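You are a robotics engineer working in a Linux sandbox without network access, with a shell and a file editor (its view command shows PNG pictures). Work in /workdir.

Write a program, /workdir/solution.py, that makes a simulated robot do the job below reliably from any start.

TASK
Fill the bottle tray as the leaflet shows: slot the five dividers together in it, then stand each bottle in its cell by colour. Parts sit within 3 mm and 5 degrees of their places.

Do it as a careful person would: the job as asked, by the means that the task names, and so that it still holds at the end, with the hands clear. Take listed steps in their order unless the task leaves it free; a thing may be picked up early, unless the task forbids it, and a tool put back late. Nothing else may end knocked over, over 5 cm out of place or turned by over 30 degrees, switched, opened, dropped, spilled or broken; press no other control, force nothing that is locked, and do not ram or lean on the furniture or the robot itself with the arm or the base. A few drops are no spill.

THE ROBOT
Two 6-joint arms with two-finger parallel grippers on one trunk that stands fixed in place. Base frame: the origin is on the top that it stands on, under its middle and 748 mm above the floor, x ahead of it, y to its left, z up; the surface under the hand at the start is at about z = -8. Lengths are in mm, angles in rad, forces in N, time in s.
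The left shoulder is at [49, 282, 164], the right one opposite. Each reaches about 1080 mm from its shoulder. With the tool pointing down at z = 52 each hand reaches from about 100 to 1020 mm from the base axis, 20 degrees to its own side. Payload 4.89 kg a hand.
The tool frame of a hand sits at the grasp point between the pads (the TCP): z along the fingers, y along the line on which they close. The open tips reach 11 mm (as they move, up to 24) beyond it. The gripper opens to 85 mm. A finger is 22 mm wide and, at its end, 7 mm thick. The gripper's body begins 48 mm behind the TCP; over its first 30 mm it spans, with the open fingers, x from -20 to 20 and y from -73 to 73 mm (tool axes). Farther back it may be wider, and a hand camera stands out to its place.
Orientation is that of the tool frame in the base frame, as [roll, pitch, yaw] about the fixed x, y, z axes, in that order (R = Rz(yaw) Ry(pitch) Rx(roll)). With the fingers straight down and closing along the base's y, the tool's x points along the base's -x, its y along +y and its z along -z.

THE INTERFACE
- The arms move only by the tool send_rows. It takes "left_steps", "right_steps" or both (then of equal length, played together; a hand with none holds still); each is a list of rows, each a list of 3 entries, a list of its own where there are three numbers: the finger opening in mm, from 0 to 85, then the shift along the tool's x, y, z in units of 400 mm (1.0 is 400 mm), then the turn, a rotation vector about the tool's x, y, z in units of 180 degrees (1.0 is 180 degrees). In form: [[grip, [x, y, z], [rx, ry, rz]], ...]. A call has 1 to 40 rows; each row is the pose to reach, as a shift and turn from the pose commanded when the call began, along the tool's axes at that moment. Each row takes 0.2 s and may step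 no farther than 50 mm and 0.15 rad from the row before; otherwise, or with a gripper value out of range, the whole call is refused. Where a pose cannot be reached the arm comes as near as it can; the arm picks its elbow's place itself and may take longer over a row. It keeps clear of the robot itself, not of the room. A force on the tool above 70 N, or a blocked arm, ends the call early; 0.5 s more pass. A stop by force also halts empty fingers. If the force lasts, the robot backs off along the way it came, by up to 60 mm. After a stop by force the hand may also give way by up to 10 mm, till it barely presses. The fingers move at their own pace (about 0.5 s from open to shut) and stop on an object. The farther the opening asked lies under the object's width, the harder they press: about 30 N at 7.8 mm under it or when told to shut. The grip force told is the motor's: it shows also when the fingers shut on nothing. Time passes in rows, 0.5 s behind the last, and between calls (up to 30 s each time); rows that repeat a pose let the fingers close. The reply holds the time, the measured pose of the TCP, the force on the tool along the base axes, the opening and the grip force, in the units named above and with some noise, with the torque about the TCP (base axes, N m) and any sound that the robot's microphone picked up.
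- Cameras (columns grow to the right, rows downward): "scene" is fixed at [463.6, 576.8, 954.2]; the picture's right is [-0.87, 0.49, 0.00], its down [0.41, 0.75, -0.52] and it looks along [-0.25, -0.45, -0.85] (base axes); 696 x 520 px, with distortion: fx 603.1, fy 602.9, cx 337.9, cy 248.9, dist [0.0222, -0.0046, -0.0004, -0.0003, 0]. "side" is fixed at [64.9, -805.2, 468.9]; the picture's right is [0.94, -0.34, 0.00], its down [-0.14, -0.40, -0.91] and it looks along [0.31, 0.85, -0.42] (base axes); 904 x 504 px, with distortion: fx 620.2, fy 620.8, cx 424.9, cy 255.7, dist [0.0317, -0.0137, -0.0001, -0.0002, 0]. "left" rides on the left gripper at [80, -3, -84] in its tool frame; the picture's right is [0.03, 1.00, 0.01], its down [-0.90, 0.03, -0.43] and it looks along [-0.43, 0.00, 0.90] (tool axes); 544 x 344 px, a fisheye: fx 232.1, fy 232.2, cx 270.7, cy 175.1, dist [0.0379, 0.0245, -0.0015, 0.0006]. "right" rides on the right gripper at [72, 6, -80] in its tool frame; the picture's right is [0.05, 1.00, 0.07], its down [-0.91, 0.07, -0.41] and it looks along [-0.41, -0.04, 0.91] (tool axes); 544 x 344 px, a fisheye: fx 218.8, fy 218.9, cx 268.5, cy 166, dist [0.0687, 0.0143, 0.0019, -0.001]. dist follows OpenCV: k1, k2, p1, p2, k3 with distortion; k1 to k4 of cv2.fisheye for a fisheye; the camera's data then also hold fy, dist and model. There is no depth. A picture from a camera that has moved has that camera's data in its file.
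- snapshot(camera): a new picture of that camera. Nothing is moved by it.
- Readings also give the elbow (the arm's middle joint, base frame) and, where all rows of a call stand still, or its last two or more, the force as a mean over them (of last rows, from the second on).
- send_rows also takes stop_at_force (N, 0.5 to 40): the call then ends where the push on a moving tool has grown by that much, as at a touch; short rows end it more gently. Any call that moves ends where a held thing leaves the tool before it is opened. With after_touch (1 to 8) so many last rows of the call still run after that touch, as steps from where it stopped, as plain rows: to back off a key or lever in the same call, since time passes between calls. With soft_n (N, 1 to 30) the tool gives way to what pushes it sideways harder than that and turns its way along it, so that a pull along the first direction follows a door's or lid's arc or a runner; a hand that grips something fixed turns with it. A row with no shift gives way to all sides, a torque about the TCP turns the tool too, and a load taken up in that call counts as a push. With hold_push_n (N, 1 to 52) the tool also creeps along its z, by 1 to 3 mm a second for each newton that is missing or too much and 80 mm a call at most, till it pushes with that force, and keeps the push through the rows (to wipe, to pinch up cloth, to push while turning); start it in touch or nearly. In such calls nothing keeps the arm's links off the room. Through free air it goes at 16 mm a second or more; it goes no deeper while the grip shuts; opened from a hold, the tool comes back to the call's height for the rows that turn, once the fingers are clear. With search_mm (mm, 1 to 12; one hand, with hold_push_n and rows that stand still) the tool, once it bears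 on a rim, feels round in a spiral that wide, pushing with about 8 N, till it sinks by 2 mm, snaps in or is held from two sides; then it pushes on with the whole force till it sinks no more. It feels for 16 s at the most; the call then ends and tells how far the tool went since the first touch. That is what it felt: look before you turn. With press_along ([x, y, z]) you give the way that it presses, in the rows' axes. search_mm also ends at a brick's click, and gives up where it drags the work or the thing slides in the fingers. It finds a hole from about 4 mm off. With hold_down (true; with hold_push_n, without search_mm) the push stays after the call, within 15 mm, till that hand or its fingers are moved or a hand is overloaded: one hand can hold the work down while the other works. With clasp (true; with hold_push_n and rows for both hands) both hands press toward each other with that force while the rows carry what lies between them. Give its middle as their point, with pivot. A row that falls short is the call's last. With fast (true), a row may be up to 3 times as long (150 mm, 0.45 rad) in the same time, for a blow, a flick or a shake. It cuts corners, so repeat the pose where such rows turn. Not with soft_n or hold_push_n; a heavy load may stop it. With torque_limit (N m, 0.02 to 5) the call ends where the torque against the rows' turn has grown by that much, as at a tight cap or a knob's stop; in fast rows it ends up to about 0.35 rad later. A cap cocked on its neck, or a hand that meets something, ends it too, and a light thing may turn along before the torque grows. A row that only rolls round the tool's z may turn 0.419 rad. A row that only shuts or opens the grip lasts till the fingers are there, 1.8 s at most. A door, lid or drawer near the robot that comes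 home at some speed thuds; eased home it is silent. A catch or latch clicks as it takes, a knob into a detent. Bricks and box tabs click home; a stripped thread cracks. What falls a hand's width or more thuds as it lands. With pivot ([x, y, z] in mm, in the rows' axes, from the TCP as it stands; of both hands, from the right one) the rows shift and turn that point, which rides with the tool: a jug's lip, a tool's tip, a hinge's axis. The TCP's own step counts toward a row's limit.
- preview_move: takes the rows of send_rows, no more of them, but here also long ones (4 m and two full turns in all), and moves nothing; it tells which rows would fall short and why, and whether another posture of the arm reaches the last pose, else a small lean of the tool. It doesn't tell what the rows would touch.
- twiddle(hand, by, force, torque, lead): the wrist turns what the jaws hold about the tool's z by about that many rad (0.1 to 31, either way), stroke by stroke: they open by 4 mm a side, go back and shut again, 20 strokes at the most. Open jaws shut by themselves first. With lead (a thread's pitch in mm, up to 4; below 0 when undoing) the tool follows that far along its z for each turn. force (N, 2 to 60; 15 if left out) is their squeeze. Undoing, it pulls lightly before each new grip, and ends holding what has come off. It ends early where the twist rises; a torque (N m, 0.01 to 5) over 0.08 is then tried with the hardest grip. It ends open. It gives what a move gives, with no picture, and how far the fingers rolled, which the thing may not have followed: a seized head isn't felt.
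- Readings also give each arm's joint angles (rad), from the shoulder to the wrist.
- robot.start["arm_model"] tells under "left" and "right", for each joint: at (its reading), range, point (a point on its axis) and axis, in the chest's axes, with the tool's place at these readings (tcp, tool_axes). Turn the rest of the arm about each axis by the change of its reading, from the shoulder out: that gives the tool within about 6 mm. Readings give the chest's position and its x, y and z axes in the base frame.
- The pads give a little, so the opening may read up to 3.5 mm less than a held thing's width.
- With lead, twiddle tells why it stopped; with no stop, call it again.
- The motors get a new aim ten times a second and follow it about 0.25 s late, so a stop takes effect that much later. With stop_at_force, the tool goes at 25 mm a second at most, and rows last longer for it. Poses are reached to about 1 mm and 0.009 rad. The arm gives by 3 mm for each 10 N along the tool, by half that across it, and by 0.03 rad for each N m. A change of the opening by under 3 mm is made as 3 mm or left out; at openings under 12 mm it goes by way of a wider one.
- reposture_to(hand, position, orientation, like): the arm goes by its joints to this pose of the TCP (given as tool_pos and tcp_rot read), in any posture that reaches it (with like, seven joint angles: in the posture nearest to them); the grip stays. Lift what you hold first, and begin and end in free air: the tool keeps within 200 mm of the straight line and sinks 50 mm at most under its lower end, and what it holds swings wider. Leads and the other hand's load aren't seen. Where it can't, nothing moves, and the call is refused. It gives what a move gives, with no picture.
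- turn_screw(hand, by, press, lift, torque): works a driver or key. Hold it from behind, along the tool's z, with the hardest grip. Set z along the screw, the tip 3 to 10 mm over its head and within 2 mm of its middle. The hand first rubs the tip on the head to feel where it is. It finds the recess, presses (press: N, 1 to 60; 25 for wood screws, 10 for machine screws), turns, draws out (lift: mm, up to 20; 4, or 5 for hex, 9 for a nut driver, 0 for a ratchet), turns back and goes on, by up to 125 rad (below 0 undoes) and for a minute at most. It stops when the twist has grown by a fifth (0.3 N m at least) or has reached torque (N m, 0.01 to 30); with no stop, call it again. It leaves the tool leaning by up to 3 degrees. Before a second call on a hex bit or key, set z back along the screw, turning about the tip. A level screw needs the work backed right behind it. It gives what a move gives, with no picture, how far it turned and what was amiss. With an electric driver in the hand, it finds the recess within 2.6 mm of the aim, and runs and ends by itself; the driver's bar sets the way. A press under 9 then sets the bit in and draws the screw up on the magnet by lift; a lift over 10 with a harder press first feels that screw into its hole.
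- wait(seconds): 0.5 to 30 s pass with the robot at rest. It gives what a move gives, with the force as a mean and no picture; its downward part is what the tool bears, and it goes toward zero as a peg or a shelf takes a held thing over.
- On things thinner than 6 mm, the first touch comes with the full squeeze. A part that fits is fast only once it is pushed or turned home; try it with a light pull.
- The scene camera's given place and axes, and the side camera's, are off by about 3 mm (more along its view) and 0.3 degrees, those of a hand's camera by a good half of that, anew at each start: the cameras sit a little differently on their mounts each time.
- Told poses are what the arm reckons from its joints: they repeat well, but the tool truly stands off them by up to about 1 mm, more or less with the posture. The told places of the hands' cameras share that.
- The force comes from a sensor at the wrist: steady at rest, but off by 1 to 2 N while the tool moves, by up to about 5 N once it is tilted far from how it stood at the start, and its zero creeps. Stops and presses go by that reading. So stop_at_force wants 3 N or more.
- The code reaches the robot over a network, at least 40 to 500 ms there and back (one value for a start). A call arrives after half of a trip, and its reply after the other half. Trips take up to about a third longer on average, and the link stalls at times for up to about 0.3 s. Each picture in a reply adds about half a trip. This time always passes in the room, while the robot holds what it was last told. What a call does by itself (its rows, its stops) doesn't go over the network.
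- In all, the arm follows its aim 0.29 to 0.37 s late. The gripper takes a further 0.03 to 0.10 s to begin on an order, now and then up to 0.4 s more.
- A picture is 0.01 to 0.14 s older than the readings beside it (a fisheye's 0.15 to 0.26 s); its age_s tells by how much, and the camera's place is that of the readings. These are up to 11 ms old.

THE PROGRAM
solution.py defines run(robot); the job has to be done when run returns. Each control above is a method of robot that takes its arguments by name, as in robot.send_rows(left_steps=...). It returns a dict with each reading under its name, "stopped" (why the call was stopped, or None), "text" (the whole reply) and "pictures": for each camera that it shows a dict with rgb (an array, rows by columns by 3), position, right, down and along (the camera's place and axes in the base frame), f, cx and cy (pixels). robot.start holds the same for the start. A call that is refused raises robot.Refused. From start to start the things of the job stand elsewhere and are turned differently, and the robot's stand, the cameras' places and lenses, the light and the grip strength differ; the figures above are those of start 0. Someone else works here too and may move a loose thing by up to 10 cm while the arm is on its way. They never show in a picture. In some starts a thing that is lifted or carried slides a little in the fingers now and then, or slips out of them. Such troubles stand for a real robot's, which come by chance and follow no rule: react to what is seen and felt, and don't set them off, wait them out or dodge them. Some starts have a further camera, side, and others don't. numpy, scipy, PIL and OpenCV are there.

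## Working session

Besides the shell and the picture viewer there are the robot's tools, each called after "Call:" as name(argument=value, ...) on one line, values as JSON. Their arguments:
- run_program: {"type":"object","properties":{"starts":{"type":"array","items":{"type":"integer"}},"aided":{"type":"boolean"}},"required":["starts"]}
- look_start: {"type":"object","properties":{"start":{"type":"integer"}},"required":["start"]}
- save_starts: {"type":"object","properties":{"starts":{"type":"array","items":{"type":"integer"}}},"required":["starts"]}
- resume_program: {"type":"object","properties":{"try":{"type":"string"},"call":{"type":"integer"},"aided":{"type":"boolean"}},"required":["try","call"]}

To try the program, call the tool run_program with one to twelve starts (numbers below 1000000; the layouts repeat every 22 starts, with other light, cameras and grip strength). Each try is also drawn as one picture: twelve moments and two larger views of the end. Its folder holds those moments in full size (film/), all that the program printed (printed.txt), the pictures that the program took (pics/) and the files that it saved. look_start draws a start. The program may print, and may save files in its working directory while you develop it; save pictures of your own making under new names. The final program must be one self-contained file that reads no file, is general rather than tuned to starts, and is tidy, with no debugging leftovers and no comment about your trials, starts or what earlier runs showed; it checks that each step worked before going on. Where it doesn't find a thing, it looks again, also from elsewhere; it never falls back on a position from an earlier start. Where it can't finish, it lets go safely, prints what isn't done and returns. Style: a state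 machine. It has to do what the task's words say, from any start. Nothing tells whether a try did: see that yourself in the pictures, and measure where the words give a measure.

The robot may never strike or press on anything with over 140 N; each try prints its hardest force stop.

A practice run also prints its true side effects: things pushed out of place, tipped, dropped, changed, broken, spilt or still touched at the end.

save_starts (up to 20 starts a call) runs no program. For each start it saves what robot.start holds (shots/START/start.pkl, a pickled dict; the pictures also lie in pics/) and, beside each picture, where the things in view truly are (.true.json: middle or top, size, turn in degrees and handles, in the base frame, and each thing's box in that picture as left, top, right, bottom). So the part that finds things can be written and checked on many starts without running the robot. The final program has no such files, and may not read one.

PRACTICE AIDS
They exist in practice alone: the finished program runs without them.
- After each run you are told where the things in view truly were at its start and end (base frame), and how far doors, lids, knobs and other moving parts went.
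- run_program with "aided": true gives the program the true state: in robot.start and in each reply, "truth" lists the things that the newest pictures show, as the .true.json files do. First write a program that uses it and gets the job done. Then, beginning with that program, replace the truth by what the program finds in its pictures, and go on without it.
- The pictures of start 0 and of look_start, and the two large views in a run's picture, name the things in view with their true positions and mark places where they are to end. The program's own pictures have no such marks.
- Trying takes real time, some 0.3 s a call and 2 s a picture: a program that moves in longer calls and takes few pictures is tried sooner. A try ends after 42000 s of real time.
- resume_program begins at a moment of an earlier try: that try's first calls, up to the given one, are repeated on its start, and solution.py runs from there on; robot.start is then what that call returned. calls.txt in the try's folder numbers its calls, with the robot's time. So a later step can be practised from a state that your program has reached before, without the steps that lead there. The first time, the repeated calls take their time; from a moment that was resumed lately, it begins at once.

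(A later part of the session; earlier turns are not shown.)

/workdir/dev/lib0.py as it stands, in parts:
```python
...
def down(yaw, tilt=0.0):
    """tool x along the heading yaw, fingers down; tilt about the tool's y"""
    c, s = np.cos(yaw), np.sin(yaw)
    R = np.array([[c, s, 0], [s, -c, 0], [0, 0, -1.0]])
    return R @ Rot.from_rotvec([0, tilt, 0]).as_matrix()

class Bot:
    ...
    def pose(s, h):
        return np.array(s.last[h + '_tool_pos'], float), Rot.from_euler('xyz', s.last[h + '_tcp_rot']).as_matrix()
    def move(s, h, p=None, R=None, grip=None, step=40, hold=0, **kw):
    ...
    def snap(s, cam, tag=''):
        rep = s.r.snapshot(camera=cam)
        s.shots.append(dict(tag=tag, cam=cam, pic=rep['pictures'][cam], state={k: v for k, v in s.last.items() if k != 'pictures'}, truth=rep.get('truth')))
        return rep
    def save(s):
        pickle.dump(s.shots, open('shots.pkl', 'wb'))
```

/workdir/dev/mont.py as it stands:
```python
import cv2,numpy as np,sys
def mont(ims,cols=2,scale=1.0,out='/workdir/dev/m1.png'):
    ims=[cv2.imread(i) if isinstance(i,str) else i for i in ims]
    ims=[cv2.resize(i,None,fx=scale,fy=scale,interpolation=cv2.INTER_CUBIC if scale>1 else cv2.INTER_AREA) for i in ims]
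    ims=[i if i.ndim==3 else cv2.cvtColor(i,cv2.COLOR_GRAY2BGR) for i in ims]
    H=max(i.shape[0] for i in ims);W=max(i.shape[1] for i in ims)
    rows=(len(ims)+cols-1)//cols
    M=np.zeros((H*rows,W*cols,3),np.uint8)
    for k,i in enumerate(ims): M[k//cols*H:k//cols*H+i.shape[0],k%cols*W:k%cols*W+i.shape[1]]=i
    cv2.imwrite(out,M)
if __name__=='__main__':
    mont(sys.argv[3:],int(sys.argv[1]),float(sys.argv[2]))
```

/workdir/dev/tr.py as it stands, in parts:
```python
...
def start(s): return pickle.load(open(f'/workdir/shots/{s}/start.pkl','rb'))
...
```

View /workdir/dev/m1.png

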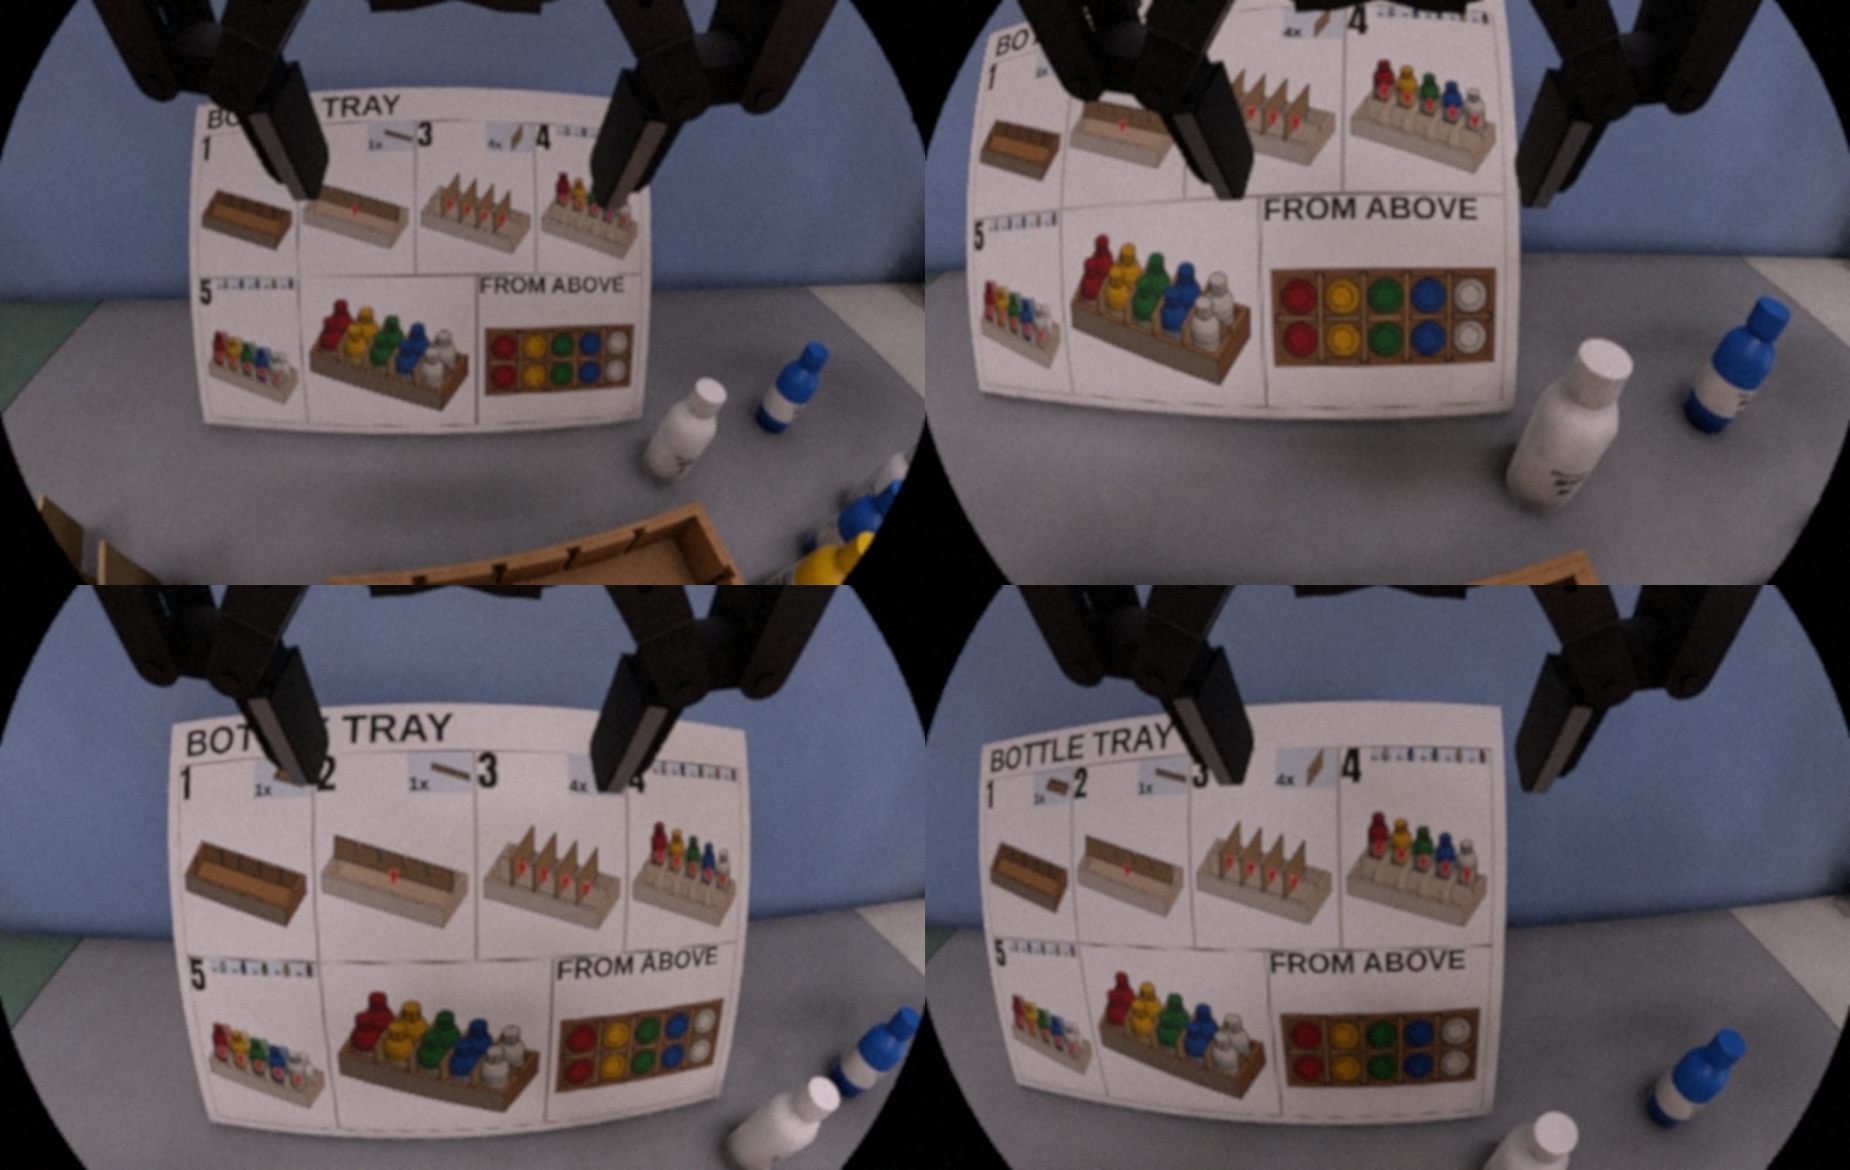

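View /workdir/dev/m2.png

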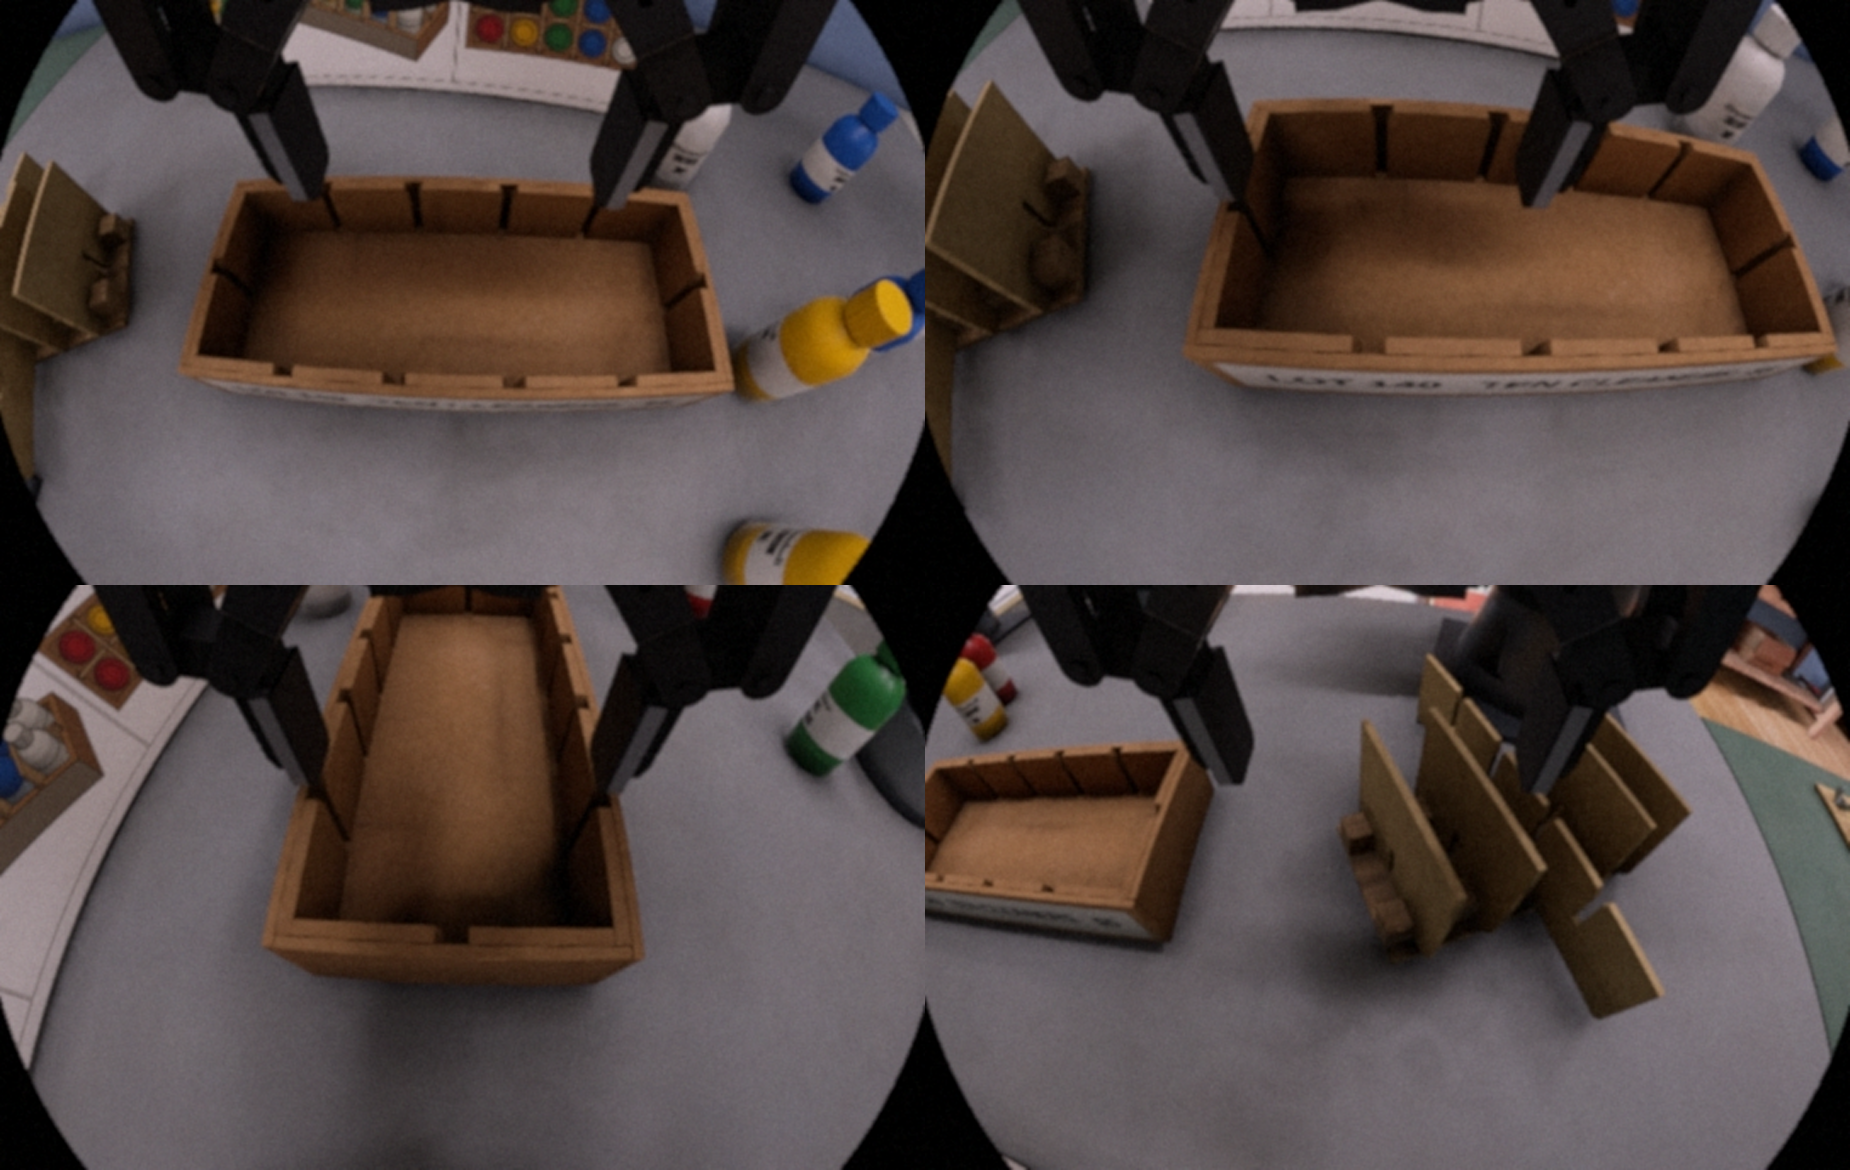

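```bash
cd /workdir; cat > dev/cam0.py <<'E'
import numpy as np, cv2, pickle
class Cam:
    def __init__(s,p):
        s.p=p; s.rgb=p['rgb']; s.C=np.array(p['position'],float); R=np.array([p['right'],p['down'],p['along']],float)
        u,_,vt=np.linalg.svd(R); s.R=u@vt; s.d=np.array(p['dist'],float)
    def proj(s,P):
        q=(np.asarray(P,float)-s.C)@s.R.T; p=s.p; k=s.d
        if p['model']=='fisheye':
            r=np.hypot(q[...,0],q[...,1])+1e-9; t=np.arctan2(r,q[...,2]); t2=t*t
            m=t*(1+t2*(k[0]+t2*(k[1]+t2*(k[2]+t2*k[3]))))/r; x=q[...,0]*m; y=q[...,1]*m
        else:
            a=q[...,0]/q[...,2]; b=q[...,1]/q[...,2]; r2=a*a+b*b; m=1+r2*(k[0]+r2*(k[1]+r2*k[4]))
            x=a*m+2*k[2]*a*b+k[3]*(r2+2*a*a); y=b*m+k[2]*(r2+2*b*b)+2*k[3]*a*b
        return np.stack([p['f']*x+p['cx'],p['fy']*y+p['cy']],-1)
    def rect(s,O,U,V,ur,vr,res):
        u=np.arange(ur[0],ur[1],res);v=np.arange(vr[0],vr[1],res)
        P=np.array(O,float)+u[None,:,None]*np.array(U,float)+v[:,None,None]*np.array(V,float)
        uv=s.proj(P).astype(np.float32)
        return cv2.remap(s.rgb,uv[...,0],uv[...,1],cv2.INTER_CUBIC)[...,::-1].copy()
def grid(im,ur,vr,res,step=10,gain=1.0):
    im=np.clip(im*gain,0,255).astype(np.uint8)
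    for u in np.arange(np.ceil(ur[0]/step)*step,ur[1],step):
        for v in np.arange(np.ceil(vr[0]/step)*step,vr[1],step):
            cv2.circle(im,(int(round((u-ur[0])/res)),int(round((v-vr[0])/res))),1,(0,255,255) if (u%50==0 or v%50==0) else (255,255,0),-1)
        cv2.putText(im,'%d'%u,(int((u-ur[0])/res)-10,12),0,0.35,(255,255,255))
    for v in np.arange(np.ceil(vr[0]/step)*step,vr[1],step): cv2.putText(im,'%d'%v,(0,int((v-vr[0])/res)+4),0,0.35,(255,255,255))
    return im
E
cat dev/lib0.py > solution.py; cat >> solution.py <<'E'

def look_at(b, h, cam_pos, target, up=(0,0,1)):
    p0, R0 = b.pose(h)
    pic = b.r.start['pictures'][h]
    Rs = Rot.from_euler('xyz', b.r.start[h + '_tcp_rot']).as_matrix()
    c = Rs.T @ (pic['position'] - np.array(b.r.start[h + '_tool_pos']))
    Rc = Rs.T @ np.array([pic['right'], pic['down'], pic['along']]).T
    a = np.array(target, float) - cam_pos; a /= np.linalg.norm(a)
    d = np.array(up, float); d -= a * (d @ a); d /= np.linalg.norm(d)
    R = np.array([np.cross(d, a), d, a]).T @ Rc.T
    u, _, vt = np.linalg.svd(R); R = u @ vt
    b.move(h, np.array(cam_pos) - R @ c, R)

def tr(rep, name):
    print([(t['centre'], t['yaw'], t['tilt'], t['foot_top_z']) for t in rep['truth'] if t['name'] == name])

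def run(robot):
    b = Bot(robot)
    try:
        h = 'left'
        # layout 13
        ry = np.radians(8 + 180); c = np.array([327, 344, 0.])
        b.move(h, [400, 100, 260], down(np.pi))
        b.move(h, c + [0, 0, 200], down(ry), 30); b.snap(h, 'rack')
        b.move(h, c + [0, 0, 110], down(ry), 30); b.snap(h, 'rack')
        b.move('right', [380, -150, 340])
        look_at(b, 'right', [330, 110, 260], [337, 273, 30]); b.snap('right', 'rackside')
        b.move('right', [380, -50, 300], down(np.pi*1.4, -0.6))
        b.move(h, c + [0, 0, 80], down(ry), 14, hold=3); b.snap(h, 'rack')
        b.move(h, c + [0, 0, 58], down(ry), 14, stop_at_force=6); b.snap(h, 'rack')
        b.move(h, grip=0); b.snap(h, 'rack')
        rep = b.move(h, c + [0, 0, 170], step=15); tr(rep, 'long divider'); b.snap(h, 'long')
        rep = b.move(h, [340, 180, 200], down(np.pi)); tr(rep, 'long divider'); b.snap(h, 'long')
        look_at(b, 'right', [340, 10, 190], [340, 180, 180]); b.snap('right', 'longside')
        look_at(b, 'right', [420, 40, 190], [420, 180, 180]); b.snap('right', 'longside')
        b.move(h, c + [0, 0, 170], down(ry))
        b.move(h, c + [0, 0, 90], down(ry))
        rep = b.move(h, c + [0, 0, 55], down(ry), stop_at_force=6); tr(rep, 'long divider')
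        b.move(h, grip=14); b.move(h, c + [0, 0, 120])
        c = np.array([337, 273, 0.])
        b.move('right', b.pose('right')[0] + [-80, -80, 0])
        b.move(h, c + [0, 0, 120]); b.snap(h, 'rack')
        b.move(h, c + [0, 0, 70], down(ry), 14, stop_at_force=6)
        b.move(h, grip=0)
        rep = b.move(h, c + [0, 0, 200], step=15); tr(rep, 'short divider')
        rep = b.move(h, [340, 180, 200], down(np.pi)); tr(rep, 'short divider'); b.snap(h, 'short')
        look_at(b, 'right', [340, 35, 175], [340, 180, 175]); b.snap('right', 'shortside')
        look_at(b, 'right', [340, -20, 200], [340, 180, 230]); b.snap('right', 'shortside')
        b.move(h, [340, 180, 200], down(np.pi / 2)); b.snap('right', 'shortend')
        b.move(h, c + [0, 0, 200], down(ry))
        b.move(h, c + [0, 0, 110], down(ry))
        rep = b.move(h, c + [0, 0, 66], down(ry), stop_at_force=6); tr(rep, 'short divider')
        b.move(h, grip=14); b.move(h, c + [0, 0, 200])
        b.move(h, [340, 180, 200], down(np.pi / 2), 45); b.snap('right', 'open45')
        b.move(h, grip=85); b.snap('right', 'open85')
        b.move('right', [450, -200, 300], down(np.pi * 1.2))
        b.move(h, [153, -54, 160], down(np.pi * 0.5), 50); b.snap(h, 'bottle')
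        b.move(h, [153, -54, 103], stop_at_force=6); b.snap(h, 'bottle')
        b.move(h, grip=0); b.snap(h, 'bottle')
        rep = b.move(h, [153, -54, 230], step=15); tr(rep, 'lemon oil bottle')
        b.move(h, [340, 180, 230]); b.snap(h, 'bottle'); print(robot.wait(seconds=1)['left_wrist_force'])
        look_at(b, 'right', [340, -10, 185], [340, 180, 185]); b.snap('right', 'bottleside')
        b.move(h, R=down(np.pi)); b.snap('right', 'bottleside')
    finally:
        b.save()
E
```

```text
(no output)
```

Call:
run_program(starts=[13], aided=true)

```text
start 13: the program ran to its end; ended at 89 s after 66 calls; force stops 0; side effects: lot yellow0 is still touched; picture: runs/005_start13/film.png
truly, at the start (base frame, mm): bottle tray middle [343.0, 4.0, 21.0], turned 92.0 degrees; long divider middle [327.0, 344.0, 33.0], turned 8.0 degrees; short divider middle [318.0, 415.0, 41.0], turned -172.0 degrees; short divider middle [323.0, 380.0, 41.0], turned -172.0 degrees; short divider middle [332.0, 308.0, 41.0], turned -172.0 degrees; short divider middle [337.0, 273.0, 41.0], turned -172.0 degrees; floor polish bottle middle [204.0, -414.0, 50.0], turned -107.0 degrees; floor polish bottle middle [367.0, -249.0, 50.0], turned 104.0 degrees; lemon oil bottle middle [153.0, -54.0, 50.0], turned 82.0 degrees; lemon oil bottle middle [592.0, -170.0, 50.0], turned 168.0 degrees; pine wash bottle middle [493.0, -295.0, 50.0], turned -27.0 degrees; pine wash bottle middle [482.0, -364.0, 50.0], turned -19.0 degrees; rinse aid bottle middle [257.0, -215.0, 50.0], turned -4.0 degrees; rinse aid bottle middle [287.0, -316.0, 50.0], turned -91.0 degrees; silver dip bottle middle [328.0, -167.0, 50.0], turned -165.0 degrees; silver dip bottle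 middle [155.0, -318.0, 50.0], turned -93.0 degrees
truly, at the end (base frame, mm): bottle tray middle [343.0, 4.0, 21.0], turned 92.0 degrees; long divider middle [328.0, 344.0, 33.0], turned 8.0 degrees; short divider middle [318.0, 415.0, 41.0], turned -172.0 degrees; short divider middle [323.0, 380.0, 41.0], turned -172.0 degrees; short divider middle [332.0, 308.0, 41.0], turned -172.0 degrees; short divider middle [336.0, 272.0, 41.0], turned -172.0 degrees; floor polish bottle middle [204.0, -414.0, 50.0], turned -107.0 degrees; floor polish bottle middle [367.0, -249.0, 50.0], turned 104.0 degrees; lemon oil bottle middle [340.0, 179.0, 176.0], turned 172.0 degrees; lemon oil bottle middle [592.0, -170.0, 50.0], turned 168.0 degrees; pine wash bottle middle [493.0, -295.0, 50.0], turned -27.0 degrees; pine wash bottle middle [482.0, -364.0, 50.0], turned -19.0 degrees; rinse aid bottle middle [257.0, -215.0, 50.0], turned -4.0 degrees; rinse aid bottle middle [287.0, -316.0, 50.0], turned -91.0 degrees; silver dip bottle middle [328.0, -167.0, 50.0], turned -165.0 degrees; silver dip bottle middle [155.0, -318.0, 50.0], turned -93.0 degrees
n row 2 (left hand): the force on the tool changed by as much as was asked; the commanded pose now lies on the row's line, as far along as the tool got t 57.0
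[([318.0, 415.0, 41.0], -172.0, 0, [6.0, 76.0]), ([323.0, 380.0, 41.0], -172.0, 0, [6.0, 76.0]), ([332.0, 308.0, 41.0], -172.0, 0, [6.0, 76.0]), ([336.0, 272.0, 41.0], -172.0, 0, [6.0, 76.0])]
move left [337.  272.4  73.4] -> [337.0, 272.4, 73.4] [-3.14, -0.003, -2.999] F [0.3, 0.1, 0.8] g 14.1 0.0 q [0.047, -0.262, 0.0, 2.553, 2.288, 1.569, 0.19] None t 58.8
move left [337. 273. 200.] -> [336.5, 273.2, 200.3] [-3.14, -0.001, -2.999] F [-0.3, 0.3, 0.2] g 14.1 0.0 q [0.044, -0.48, 0.0, 2.306, 1.822, 1.569, 0.187] None t 60.4
move left [340. 180. 200.] -> [340.4, 180.2, 200.0] [-3.136, 0.002, 1.571] F [-0.2, 1.0, 0.2] g 44.8 0.1 q [0.333, -0.302, 0.0, 2.203, 1.897, 1.567, -1.237] None t 63.9
move left [340.4 180.2 200. ] -> [340.4, 179.8, 200.1] [-3.138, 0.0, 1.567] F [0.4, 1.0, 0.1] g 84.7 0.1 q [0.337, -0.302, 0.0, 2.204, 1.899, 1.569, -1.237] None t 65.5
move right [ 450. -200.  300.] -> [449.3, -200.4, 300.5] [3.138, 0.002, -2.513] F [-0.3, 0.5, -0.4] g 85.1 0.2 q [0.206, -0.15, 0.0, 1.827, 1.677, 1.567, -0.421] None t 68.8
move left [153. -54. 160.] -> [153.3, -54.8, 159.9] [3.14, -0.003, 1.576] F [-0.1, 0.8, 0.2] g 50.0 0.0 q [1.098, 0.049, 0.0, 2.018, 2.065, 1.574, -0.468] None t 71.2
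move left [153. -54. 103.] -> [153.8, -53.8, 102.7] [-3.141, 0.0, 1.576] F [0.1, -0.1, 0.1] g 50.0 0.0 q [1.094, 0.129, 0.0, 2.101, 2.231, 1.571, -0.471] None t 74.4
move left [153.8 -53.8 102.7] -> [153.8, -53.9, 102.9] [-3.141, 0.0, 1.576] F [0.3, 0.2, 0.1] g 23.6 30.8 q [1.094, 0.129, 0.0, 2.101, 2.231, 1.571, -0.471] None t 75.7
move left [153. -54. 230.] -> [152.8, -53.7, 230.4] [-3.141, 0.0, 1.576] F [-0.1, 0.2, -1.1] g 23.6 30.8 q [1.096, -0.024, 0.0, 1.897, 1.873, 1.569, -0.469] None t 78.5
[([153.0, -54.0, 177.0], 82.0, 0, [125.0, 229.0]), ([592.0, -170.0, 50.0], 168.0, 0, [-2.0, 102.0])]
move left [340. 180. 230.] -> [339.7, 178.9, 230.2] [-3.141, 0.0, 1.576] F [-0.2, -0.4, -0.8] g 23.6 30.8 q [0.34, -0.326, 0.0, 2.142, 1.813, 1.571, -1.225] None t 80.8
[-0.2, -0.4, -0.6]
move right [351.3  97.6 219.4] -> [350.7, 97.5, 219.3] [3.137, 1.081, -1.634] F [1.4, 1.7, 2.2] g 85.1 0.0 q [0.497, 0.209, 0.0, 2.302, 3.292, 0.723, -0.646] None t 85.6
move left [339.7 178.9 229.9] -> [339.7, 178.9, 230.0] [3.141, 0.0, 3.135] F [0.0, -0.1, -0.7] g 23.6 30.7 q [0.34, -0.328, 0.0, 2.142, 1.815, 1.571, 0.333] None t 89.2
```

```bash
cd /workdir; sed -e 's/ q \[[^]]*\]//' runs/005_start13/printed.txt | sed -n 7,36p | cut -c1-200; python3 -c "
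import sys;sys.path.insert(0,'/workdir/dev')
from mont import *; from cam0 import *
S=pickle.load(open('runs/005_start13/shots.pkl','rb'))
print([(i,s['tag']) for i,s in enumerate(S)])
mont([s['pic']['rgb'][::-1,::-1,::-1].copy() for s in [S[i] for i in [1,2,3,5,7,8,11,12,17,19,21,22]]],3,1.1)
"
```

```text
move left [327. 344.  80.] -> [327.2, 343.7, 80.5] [3.137, 0.002, -3.006] F [0.5, 0.3, 0.3] g 14.4 0.1 None t 14.3
move left [327. 344.  58.] -> [326.5, 344.2, 57.8] [-3.138, -0.005, -3.006] F [0.1, -0.1, 0.3] g 14.4 0.0 None t 16.1
move left [326.5 344.2  57.8] -> [326.3, 344.2, 57.9] [-3.138, -0.004, -2.997] F [0.3, 0.0, 0.6] g 4.0 26.6 None t 17.5
move left [327. 344. 170.] -> [327.6, 343.6, 169.8] [-3.138, -0.004, -2.997] F [0.3, 0.2, -0.6] g 0.0 25.6 stopped in row 8 (left hand): the held thing left the tool; the commanded pose is now the mea
[([328.0, 344.0, 33.0], 8.0, 1, [6.0, 60.0])]
move left [340. 180. 200.] -> [340.3, 179.6, 199.9] [3.14, 0.004, -3.14] F [0.4, -0.2, 0.3] g 0.0 24.9 None t 22.1
[([328.0, 344.0, 33.0], 8.0, 0, [6.0, 60.0])]
move right [351.3 119.5 218. ] -> [350.8, 119.8, 217.3] [3.131, 1.018, -1.635] F [0.8, 1.8, 2.8] g 85.1 0.0 None t 24.0
move right [431.3 149.8 216.6] -> [432.4, 149.8, 217.7] [-3.141, 1.019, -1.623] F [1.0, 1.8, 1.5] g 85.1 0.1 None t 25.5
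move left [327. 344. 170.] -> [326.9, 344.2, 170.7] [3.14, -0.005, -3.006] F [0.3, 0.5, 0.0] g 0.0 25.1 None t 27.5
move left [327. 344.  90.] -> [327.5, 344.3, 90.3] [3.14, 0.0, -2.997] F [0.2, 0.6, -0.1] g 0.0 24.8 None t 28.9
move left [327. 344.  55.] -> [327.9, 344.6, 83.3] [3.14, 0.002, -2.997] F [0.3, 0.3, 1.0] g 0.0 21.1 stopped in row 1 (left hand): the force on the tool changed by as much as was asked; the commanded
[([328.0, 344.0, 33.0], 8.0, 0, [6.0, 60.0])]
move left [327.9 344.6  83.3] -> [327.9, 344.6, 83.3] [3.14, 0.002, -2.997] F [-0.2, 0.4, 0.4] g 14.1 0.0 None t 31.4
move left [327. 344. 120.] -> [326.5, 343.7, 120.0] [3.14, 0.003, -2.997] F [-0.1, 0.2, -0.3] g 14.1 0.1 None t 32.3
move right [352.1  69.7 217.5] -> [351.4, 69.6, 216.9] [-3.138, 1.021, -1.627] F [1.1, 1.8, 2.1] g 85.1 0.0 None t 33.7
move left [337. 273. 120.] -> [336.1, 272.4, 120.3] [3.137, 0.002, -2.997] F [0.2, 0.3, 0.1] g 14.1 0.0 None t 34.9
move left [337. 273.  70.] -> [337.6, 273.0, 70.2] [3.14, 0.0, -3.006] F [0.3, 0.5, 0.5] g 14.1 0.0 None t 37.8
move left [337.6 273.   70.2] -> [337.5, 273.0, 70.4] [-3.136, -0.003, -3.006] F [-0.2, -0.3, 1.4] g 4.0 27.3 None t 39.0
move left [337. 273. 200.] -> [336.9, 273.1, 199.4] [-3.136, -0.003, -3.006] F [-0.4, -0.3, -0.6] g 4.0 26.9 None t 41.5
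[([318.0, 415.0, 41.0], -172.0, 0, [6.0, 76.0]), ([323.0, 380.0, 41.0], -172.0, 0, [6.0, 76.0]), ([332.0, 308.0, 41.0], -172.0, 0, [6.0, 76.0]), ([336.0, 273.0, 166.0], -172.0, 0, [131.0, 202.0])]
move left [340. 180. 200.] -> [339.8, 179.8, 199.4] [-3.141, 0.006, 3.14] F [-0.1, 1.0, 0.7] g 4.0 27.1 None t 42.9
[([318.0, 415.0, 41.0], -172.0, 0, [6.0, 76.0]), ([323.0, 380.0, 41.0], -172.0, 0, [6.0, 76.0]), ([332.0, 308.0, 41.0], -172.0, 0, [6.0, 76.0]), ([339.0, 180.0, 166.0], 180.0, 1, [131.0, 202.0])]
move right [351.3 142.6 209.4] -> [351.1, 143.0, 209.2] [3.124, 1.084, -1.639] F [1.5, 1.4, 2.3] g 85.1 0.0 None t 44.3
move right [351.3  81.3 250. ] -> [351.2, 81.6, 250.3] [3.112, 1.227, -1.658] F [1.2, 3.1, 3.2] g 85.1 0.0 None t 45.7
move left [340. 180. 200.] -> [340.0, 180.4, 200.2] [-3.14, 0.0, 1.573] F [-0.2, -0.1, -0.3] g 4.0 26.8 None t 49.3
move left [337. 273. 200.] -> [336.9, 273.3, 200.6] [3.135, 0.005, -2.999] F [0.3, 0.6, -0.1] g 4.0 26.7 None t 53.0
move left [337. 273. 110.] -> [336.4, 272.4, 109.4] [-3.14, -0.003, -3.007] F [0.0, 0.5, 0.9] g 4.0 26.7 None t 54.4
move left [337. 273.  66.] -> [337.0, 272.4, 73.4] [-3.14, -0.003, -2.999] F [0.5, 0.3, 1.1] g 4.0 26.5 stopped in row 2 (left hand): the force on the tool changed by as much as was asked; the command
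[([318.0, 415.0, 41.0], -172.0, 0, [6.0, 76.0]), ([323.0, 380.0, 41.0], -172.0, 0, [6.0, 76.0]), ([332.0, 308.0, 41.0], -172.0, 0, [6.0, 76.0]), ([336.0, 272.0, 41.0], -172.0, 0, [6.0, 76.0])]
[(0, 'rack'), (1, 'rack'), (2, 'rackside'), (3, 'rack'), (4, 'rack'), (5, 'rack'), (6, 'long'), (7, 'long'), (8, 'longside'), (9, 'longside'), (10, 'rack'), (11, 'short'), (12, 'shortside'), (13, 'shortside'), (14, 'shortend'), (15, 'open45'), (16, 'open85'), (17, 'bottle'), (18, 'bottle'), (19, 'bottle'), (20, 'bottle'), (21, 'bottleside'), (22, 'bottleside')]
```

View /workdir/dev/m1.png

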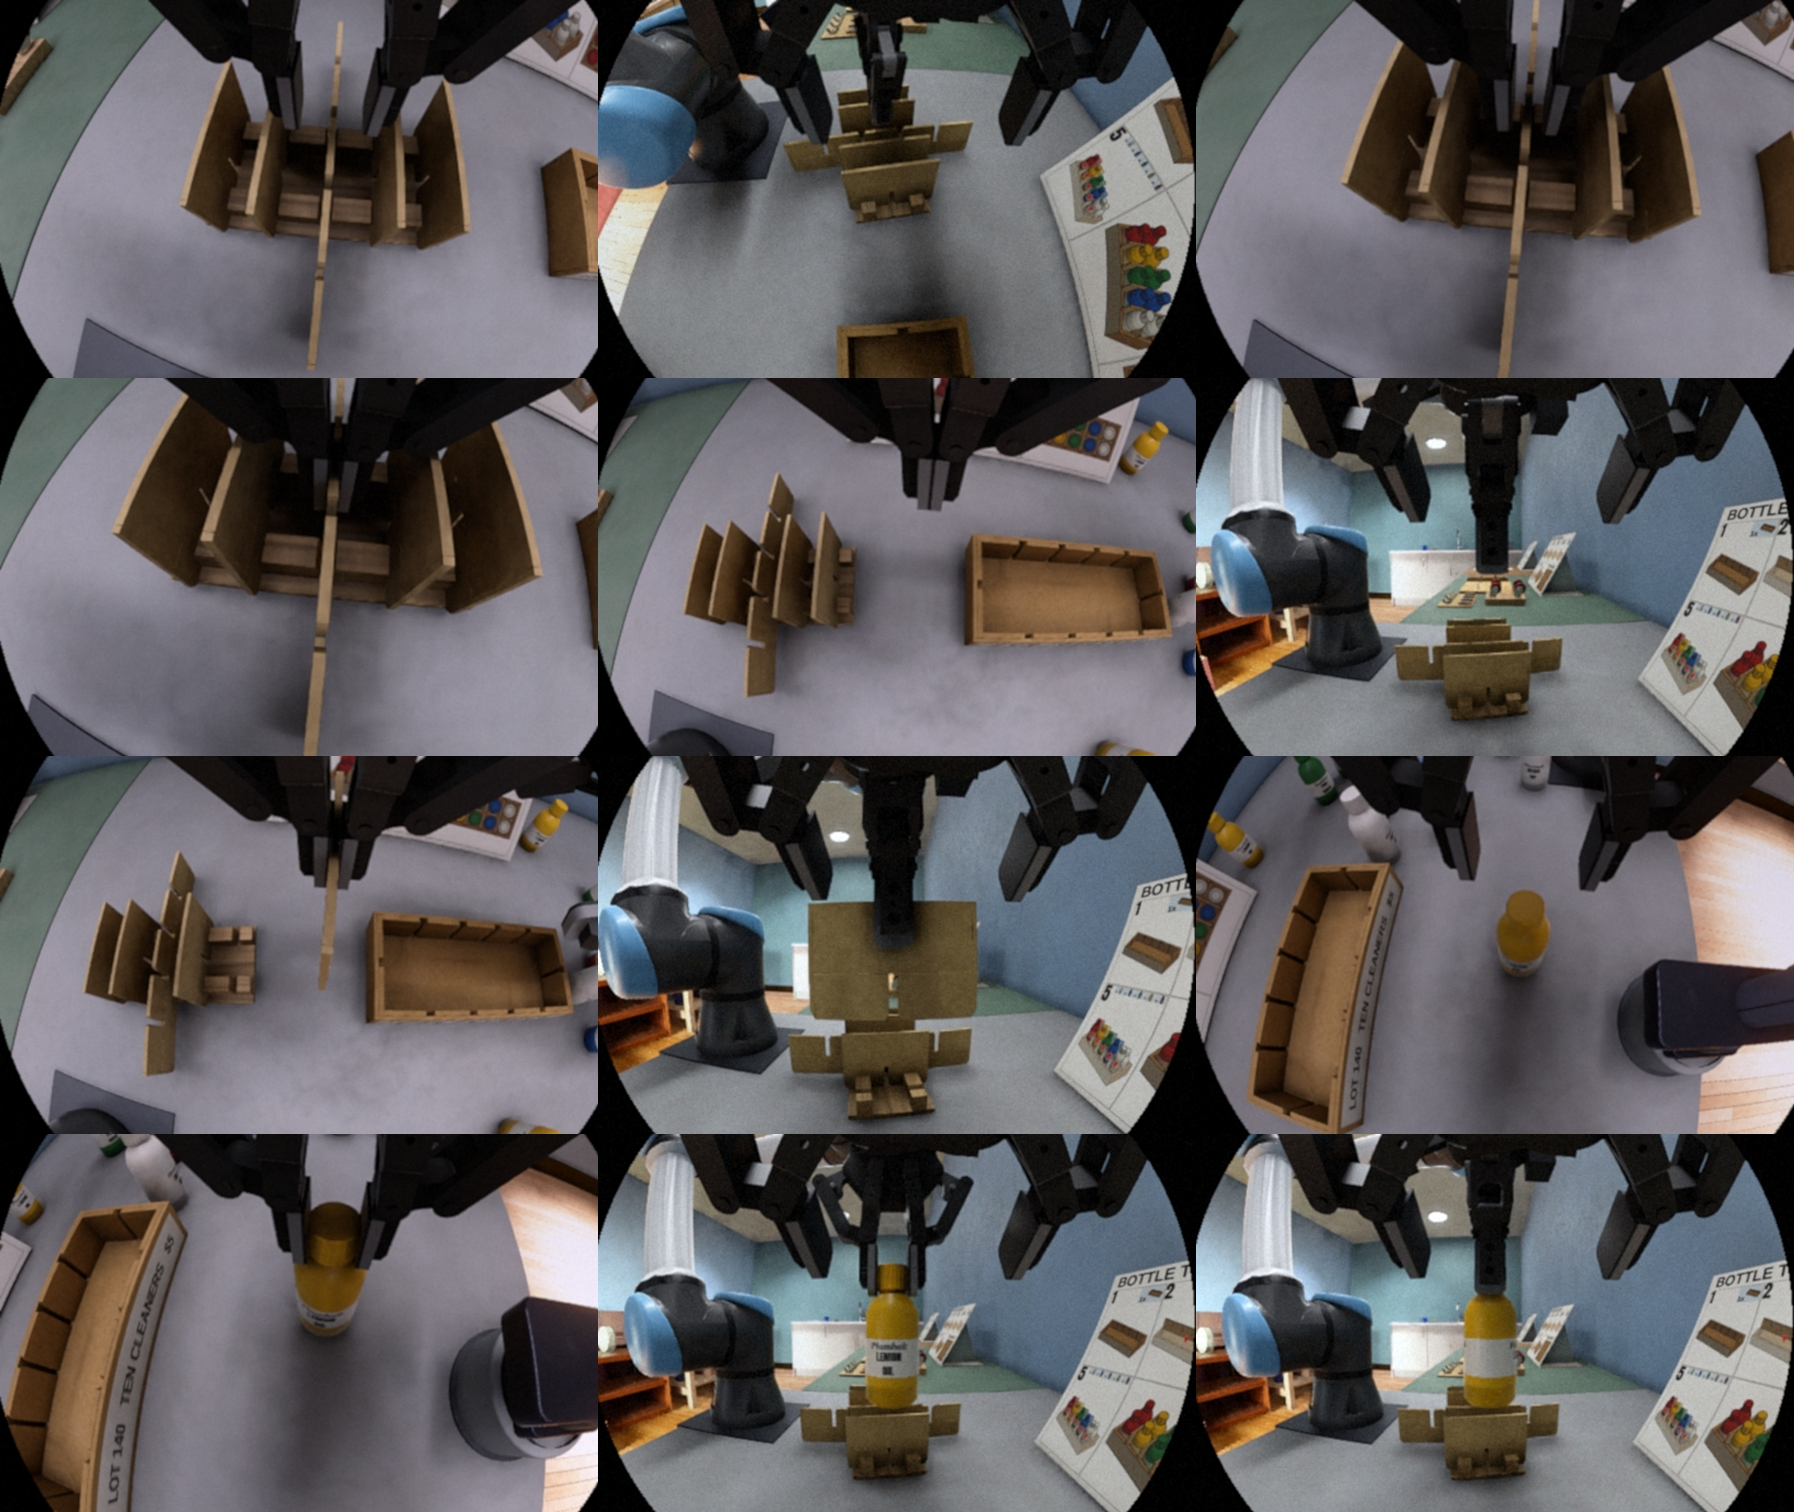

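```bash
cd /workdir; grep "left the tool" runs/005_start13/printed.txt | cut -c130-; python3 -c "
import sys;sys.path.insert(0,'/workdir/dev')
from mont import *; from cam0 import *
from scipy.spatial.transform import Rotation as Rot
S=pickle.load(open('runs/005_start13/shots.pkl','rb'))
ims=[]
for i,ax,off,ur,vr in [(12,0,-2,(-60,60),(-30,110)),(21,1,0,(-60,60),(-30,110)),(22,0,0,(-60,60),(-30,110))]:
    s=S[i];c=Cam(s['pic']);p=np.array(s['state']['left_tool_pos']);R=Rot.from_euler('xyz',s['state']['left_tcp_rot']).as_matrix()
    ims.append(grid(c.rect(p+[0,off,0],R[:,ax],R[:,2],ur,vr,0.2),ur,vr,0.2,10,1.5))
s=S[2];c=Cam(s['pic']);a=np.radians(8);U=[np.cos(a),np.sin(a),0]
ims.append(grid(c.rect([327,342,6],U,[0,0,-1],(10,130),(-80,20),0.2),(10,130),(-80,20),0.2,10,1.5))
ims.append(grid(c.rect([337,271,6],U,[0,0,-1],(-60,60),(-80,20),0.2),(-60,60),(-80,20),0.2,10,1.8))
S0=pickle.load(open('runs/004_start0/shots.pkl','rb'))
c=Cam(S0[7]['pic']);a=np.radians(-79);U=[np.cos(a),np.sin(a),0];V=[-np.sin(a),np.cos(a),0]
ims.append(grid(c.rect([342,88,38],V,U,(-60,60),(-135,-35),0.2),(-60,60),(-135,-35),0.2,10,1.8))
mont(ims,3,1)
"
```

```text
, 2.428, 1.845, 1.567, -0.082] stopped in row 8 (left hand): the held thing left the tool; the commanded pose is now the measured one t 20.1
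```

View /workdir/dev/m1.png

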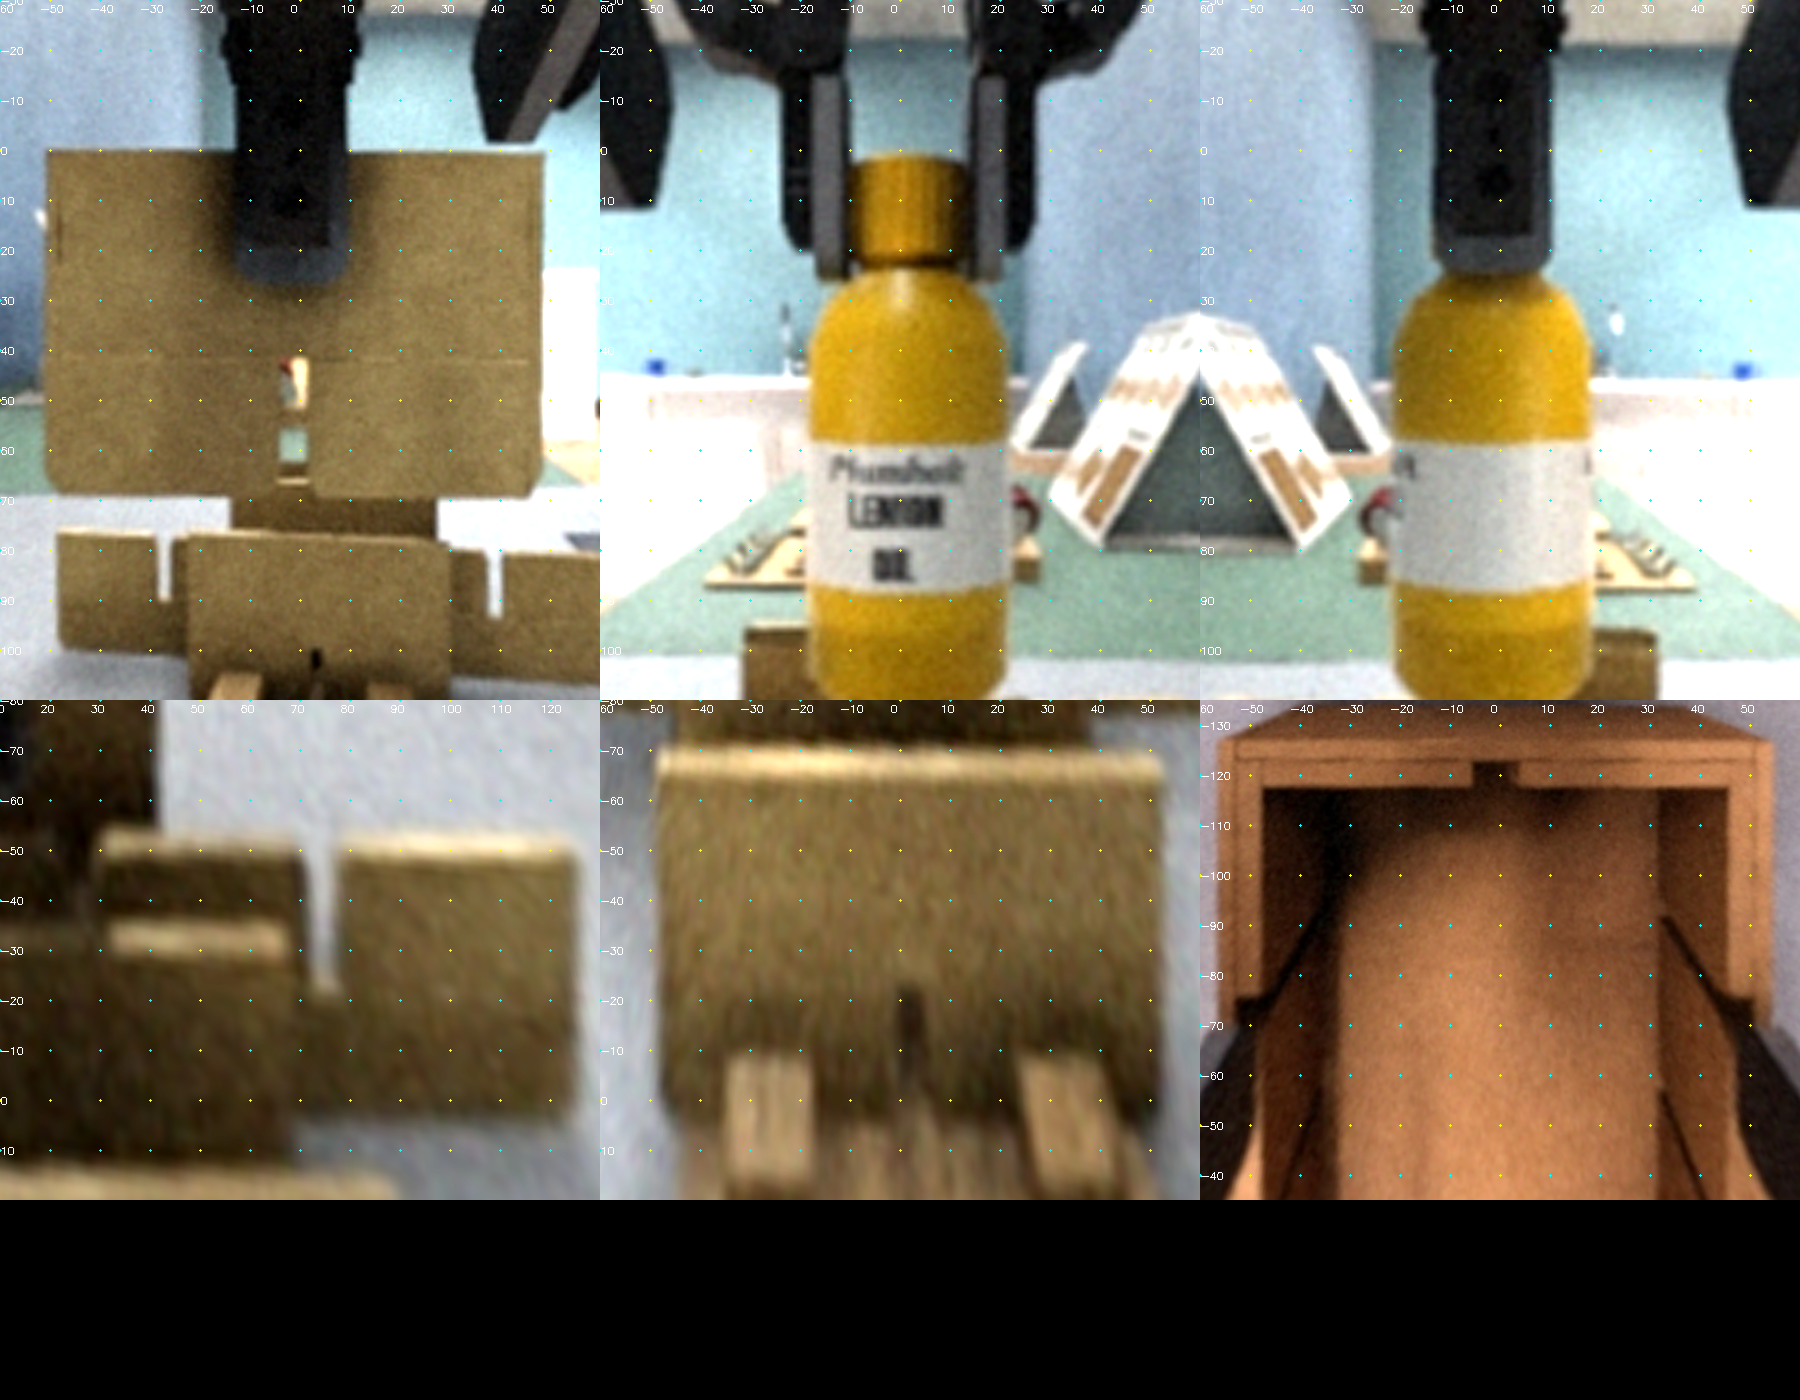

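```bash
cd /workdir; python3 -c "
import sys;sys.path.insert(0,'/workdir/dev')
from mont import *; from cam0 import *; from tr import *
from scipy.spatial.transform import Rotation as Rot
S=pickle.load(open('runs/005_start13/shots.pkl','rb'))
ims=[]
for i,ax,off,ur,vr in [(13,0,0,(-130,130),(-260,40)),(14,1,0,(-130,130),(-260,40)),(15,1,0,(-130,130),(-260,40))]:
    s=S[i];c=Cam(s['pic']);p=np.array(s['state']['left_tool_pos']);R=Rot.from_euler('xyz',s['state']['left_tcp_rot']).as_matrix()
    ims.append(grid(c.rect(p+[0,off,0],R[:,ax],R[:,2],ur,vr,0.5),ur,vr,0.5,20,1.8))
d=start(22);c=Cam(d['pictures']['side']);ur,vr=(-130,130),(-260,40)
ims.append(grid(c.rect(d['left_tool_pos'],[-1,0,0],[0,0,-1],ur,vr,0.5),ur,vr,0.5,20,1.8))
for s,cn in [(14,'scene'),(16,'side')]:
    d=start(s);c=Cam(d['pictures'][cn]);ur,vr=(-500,280),(-850,50)
    ims.append(grid(c.rect([0,0,0],[1,0,0],[0,0,-1],ur,vr,1.5),ur,vr,1.5,50,1.3))
mont(ims,3,1)
"
```

```text
(no output)
```

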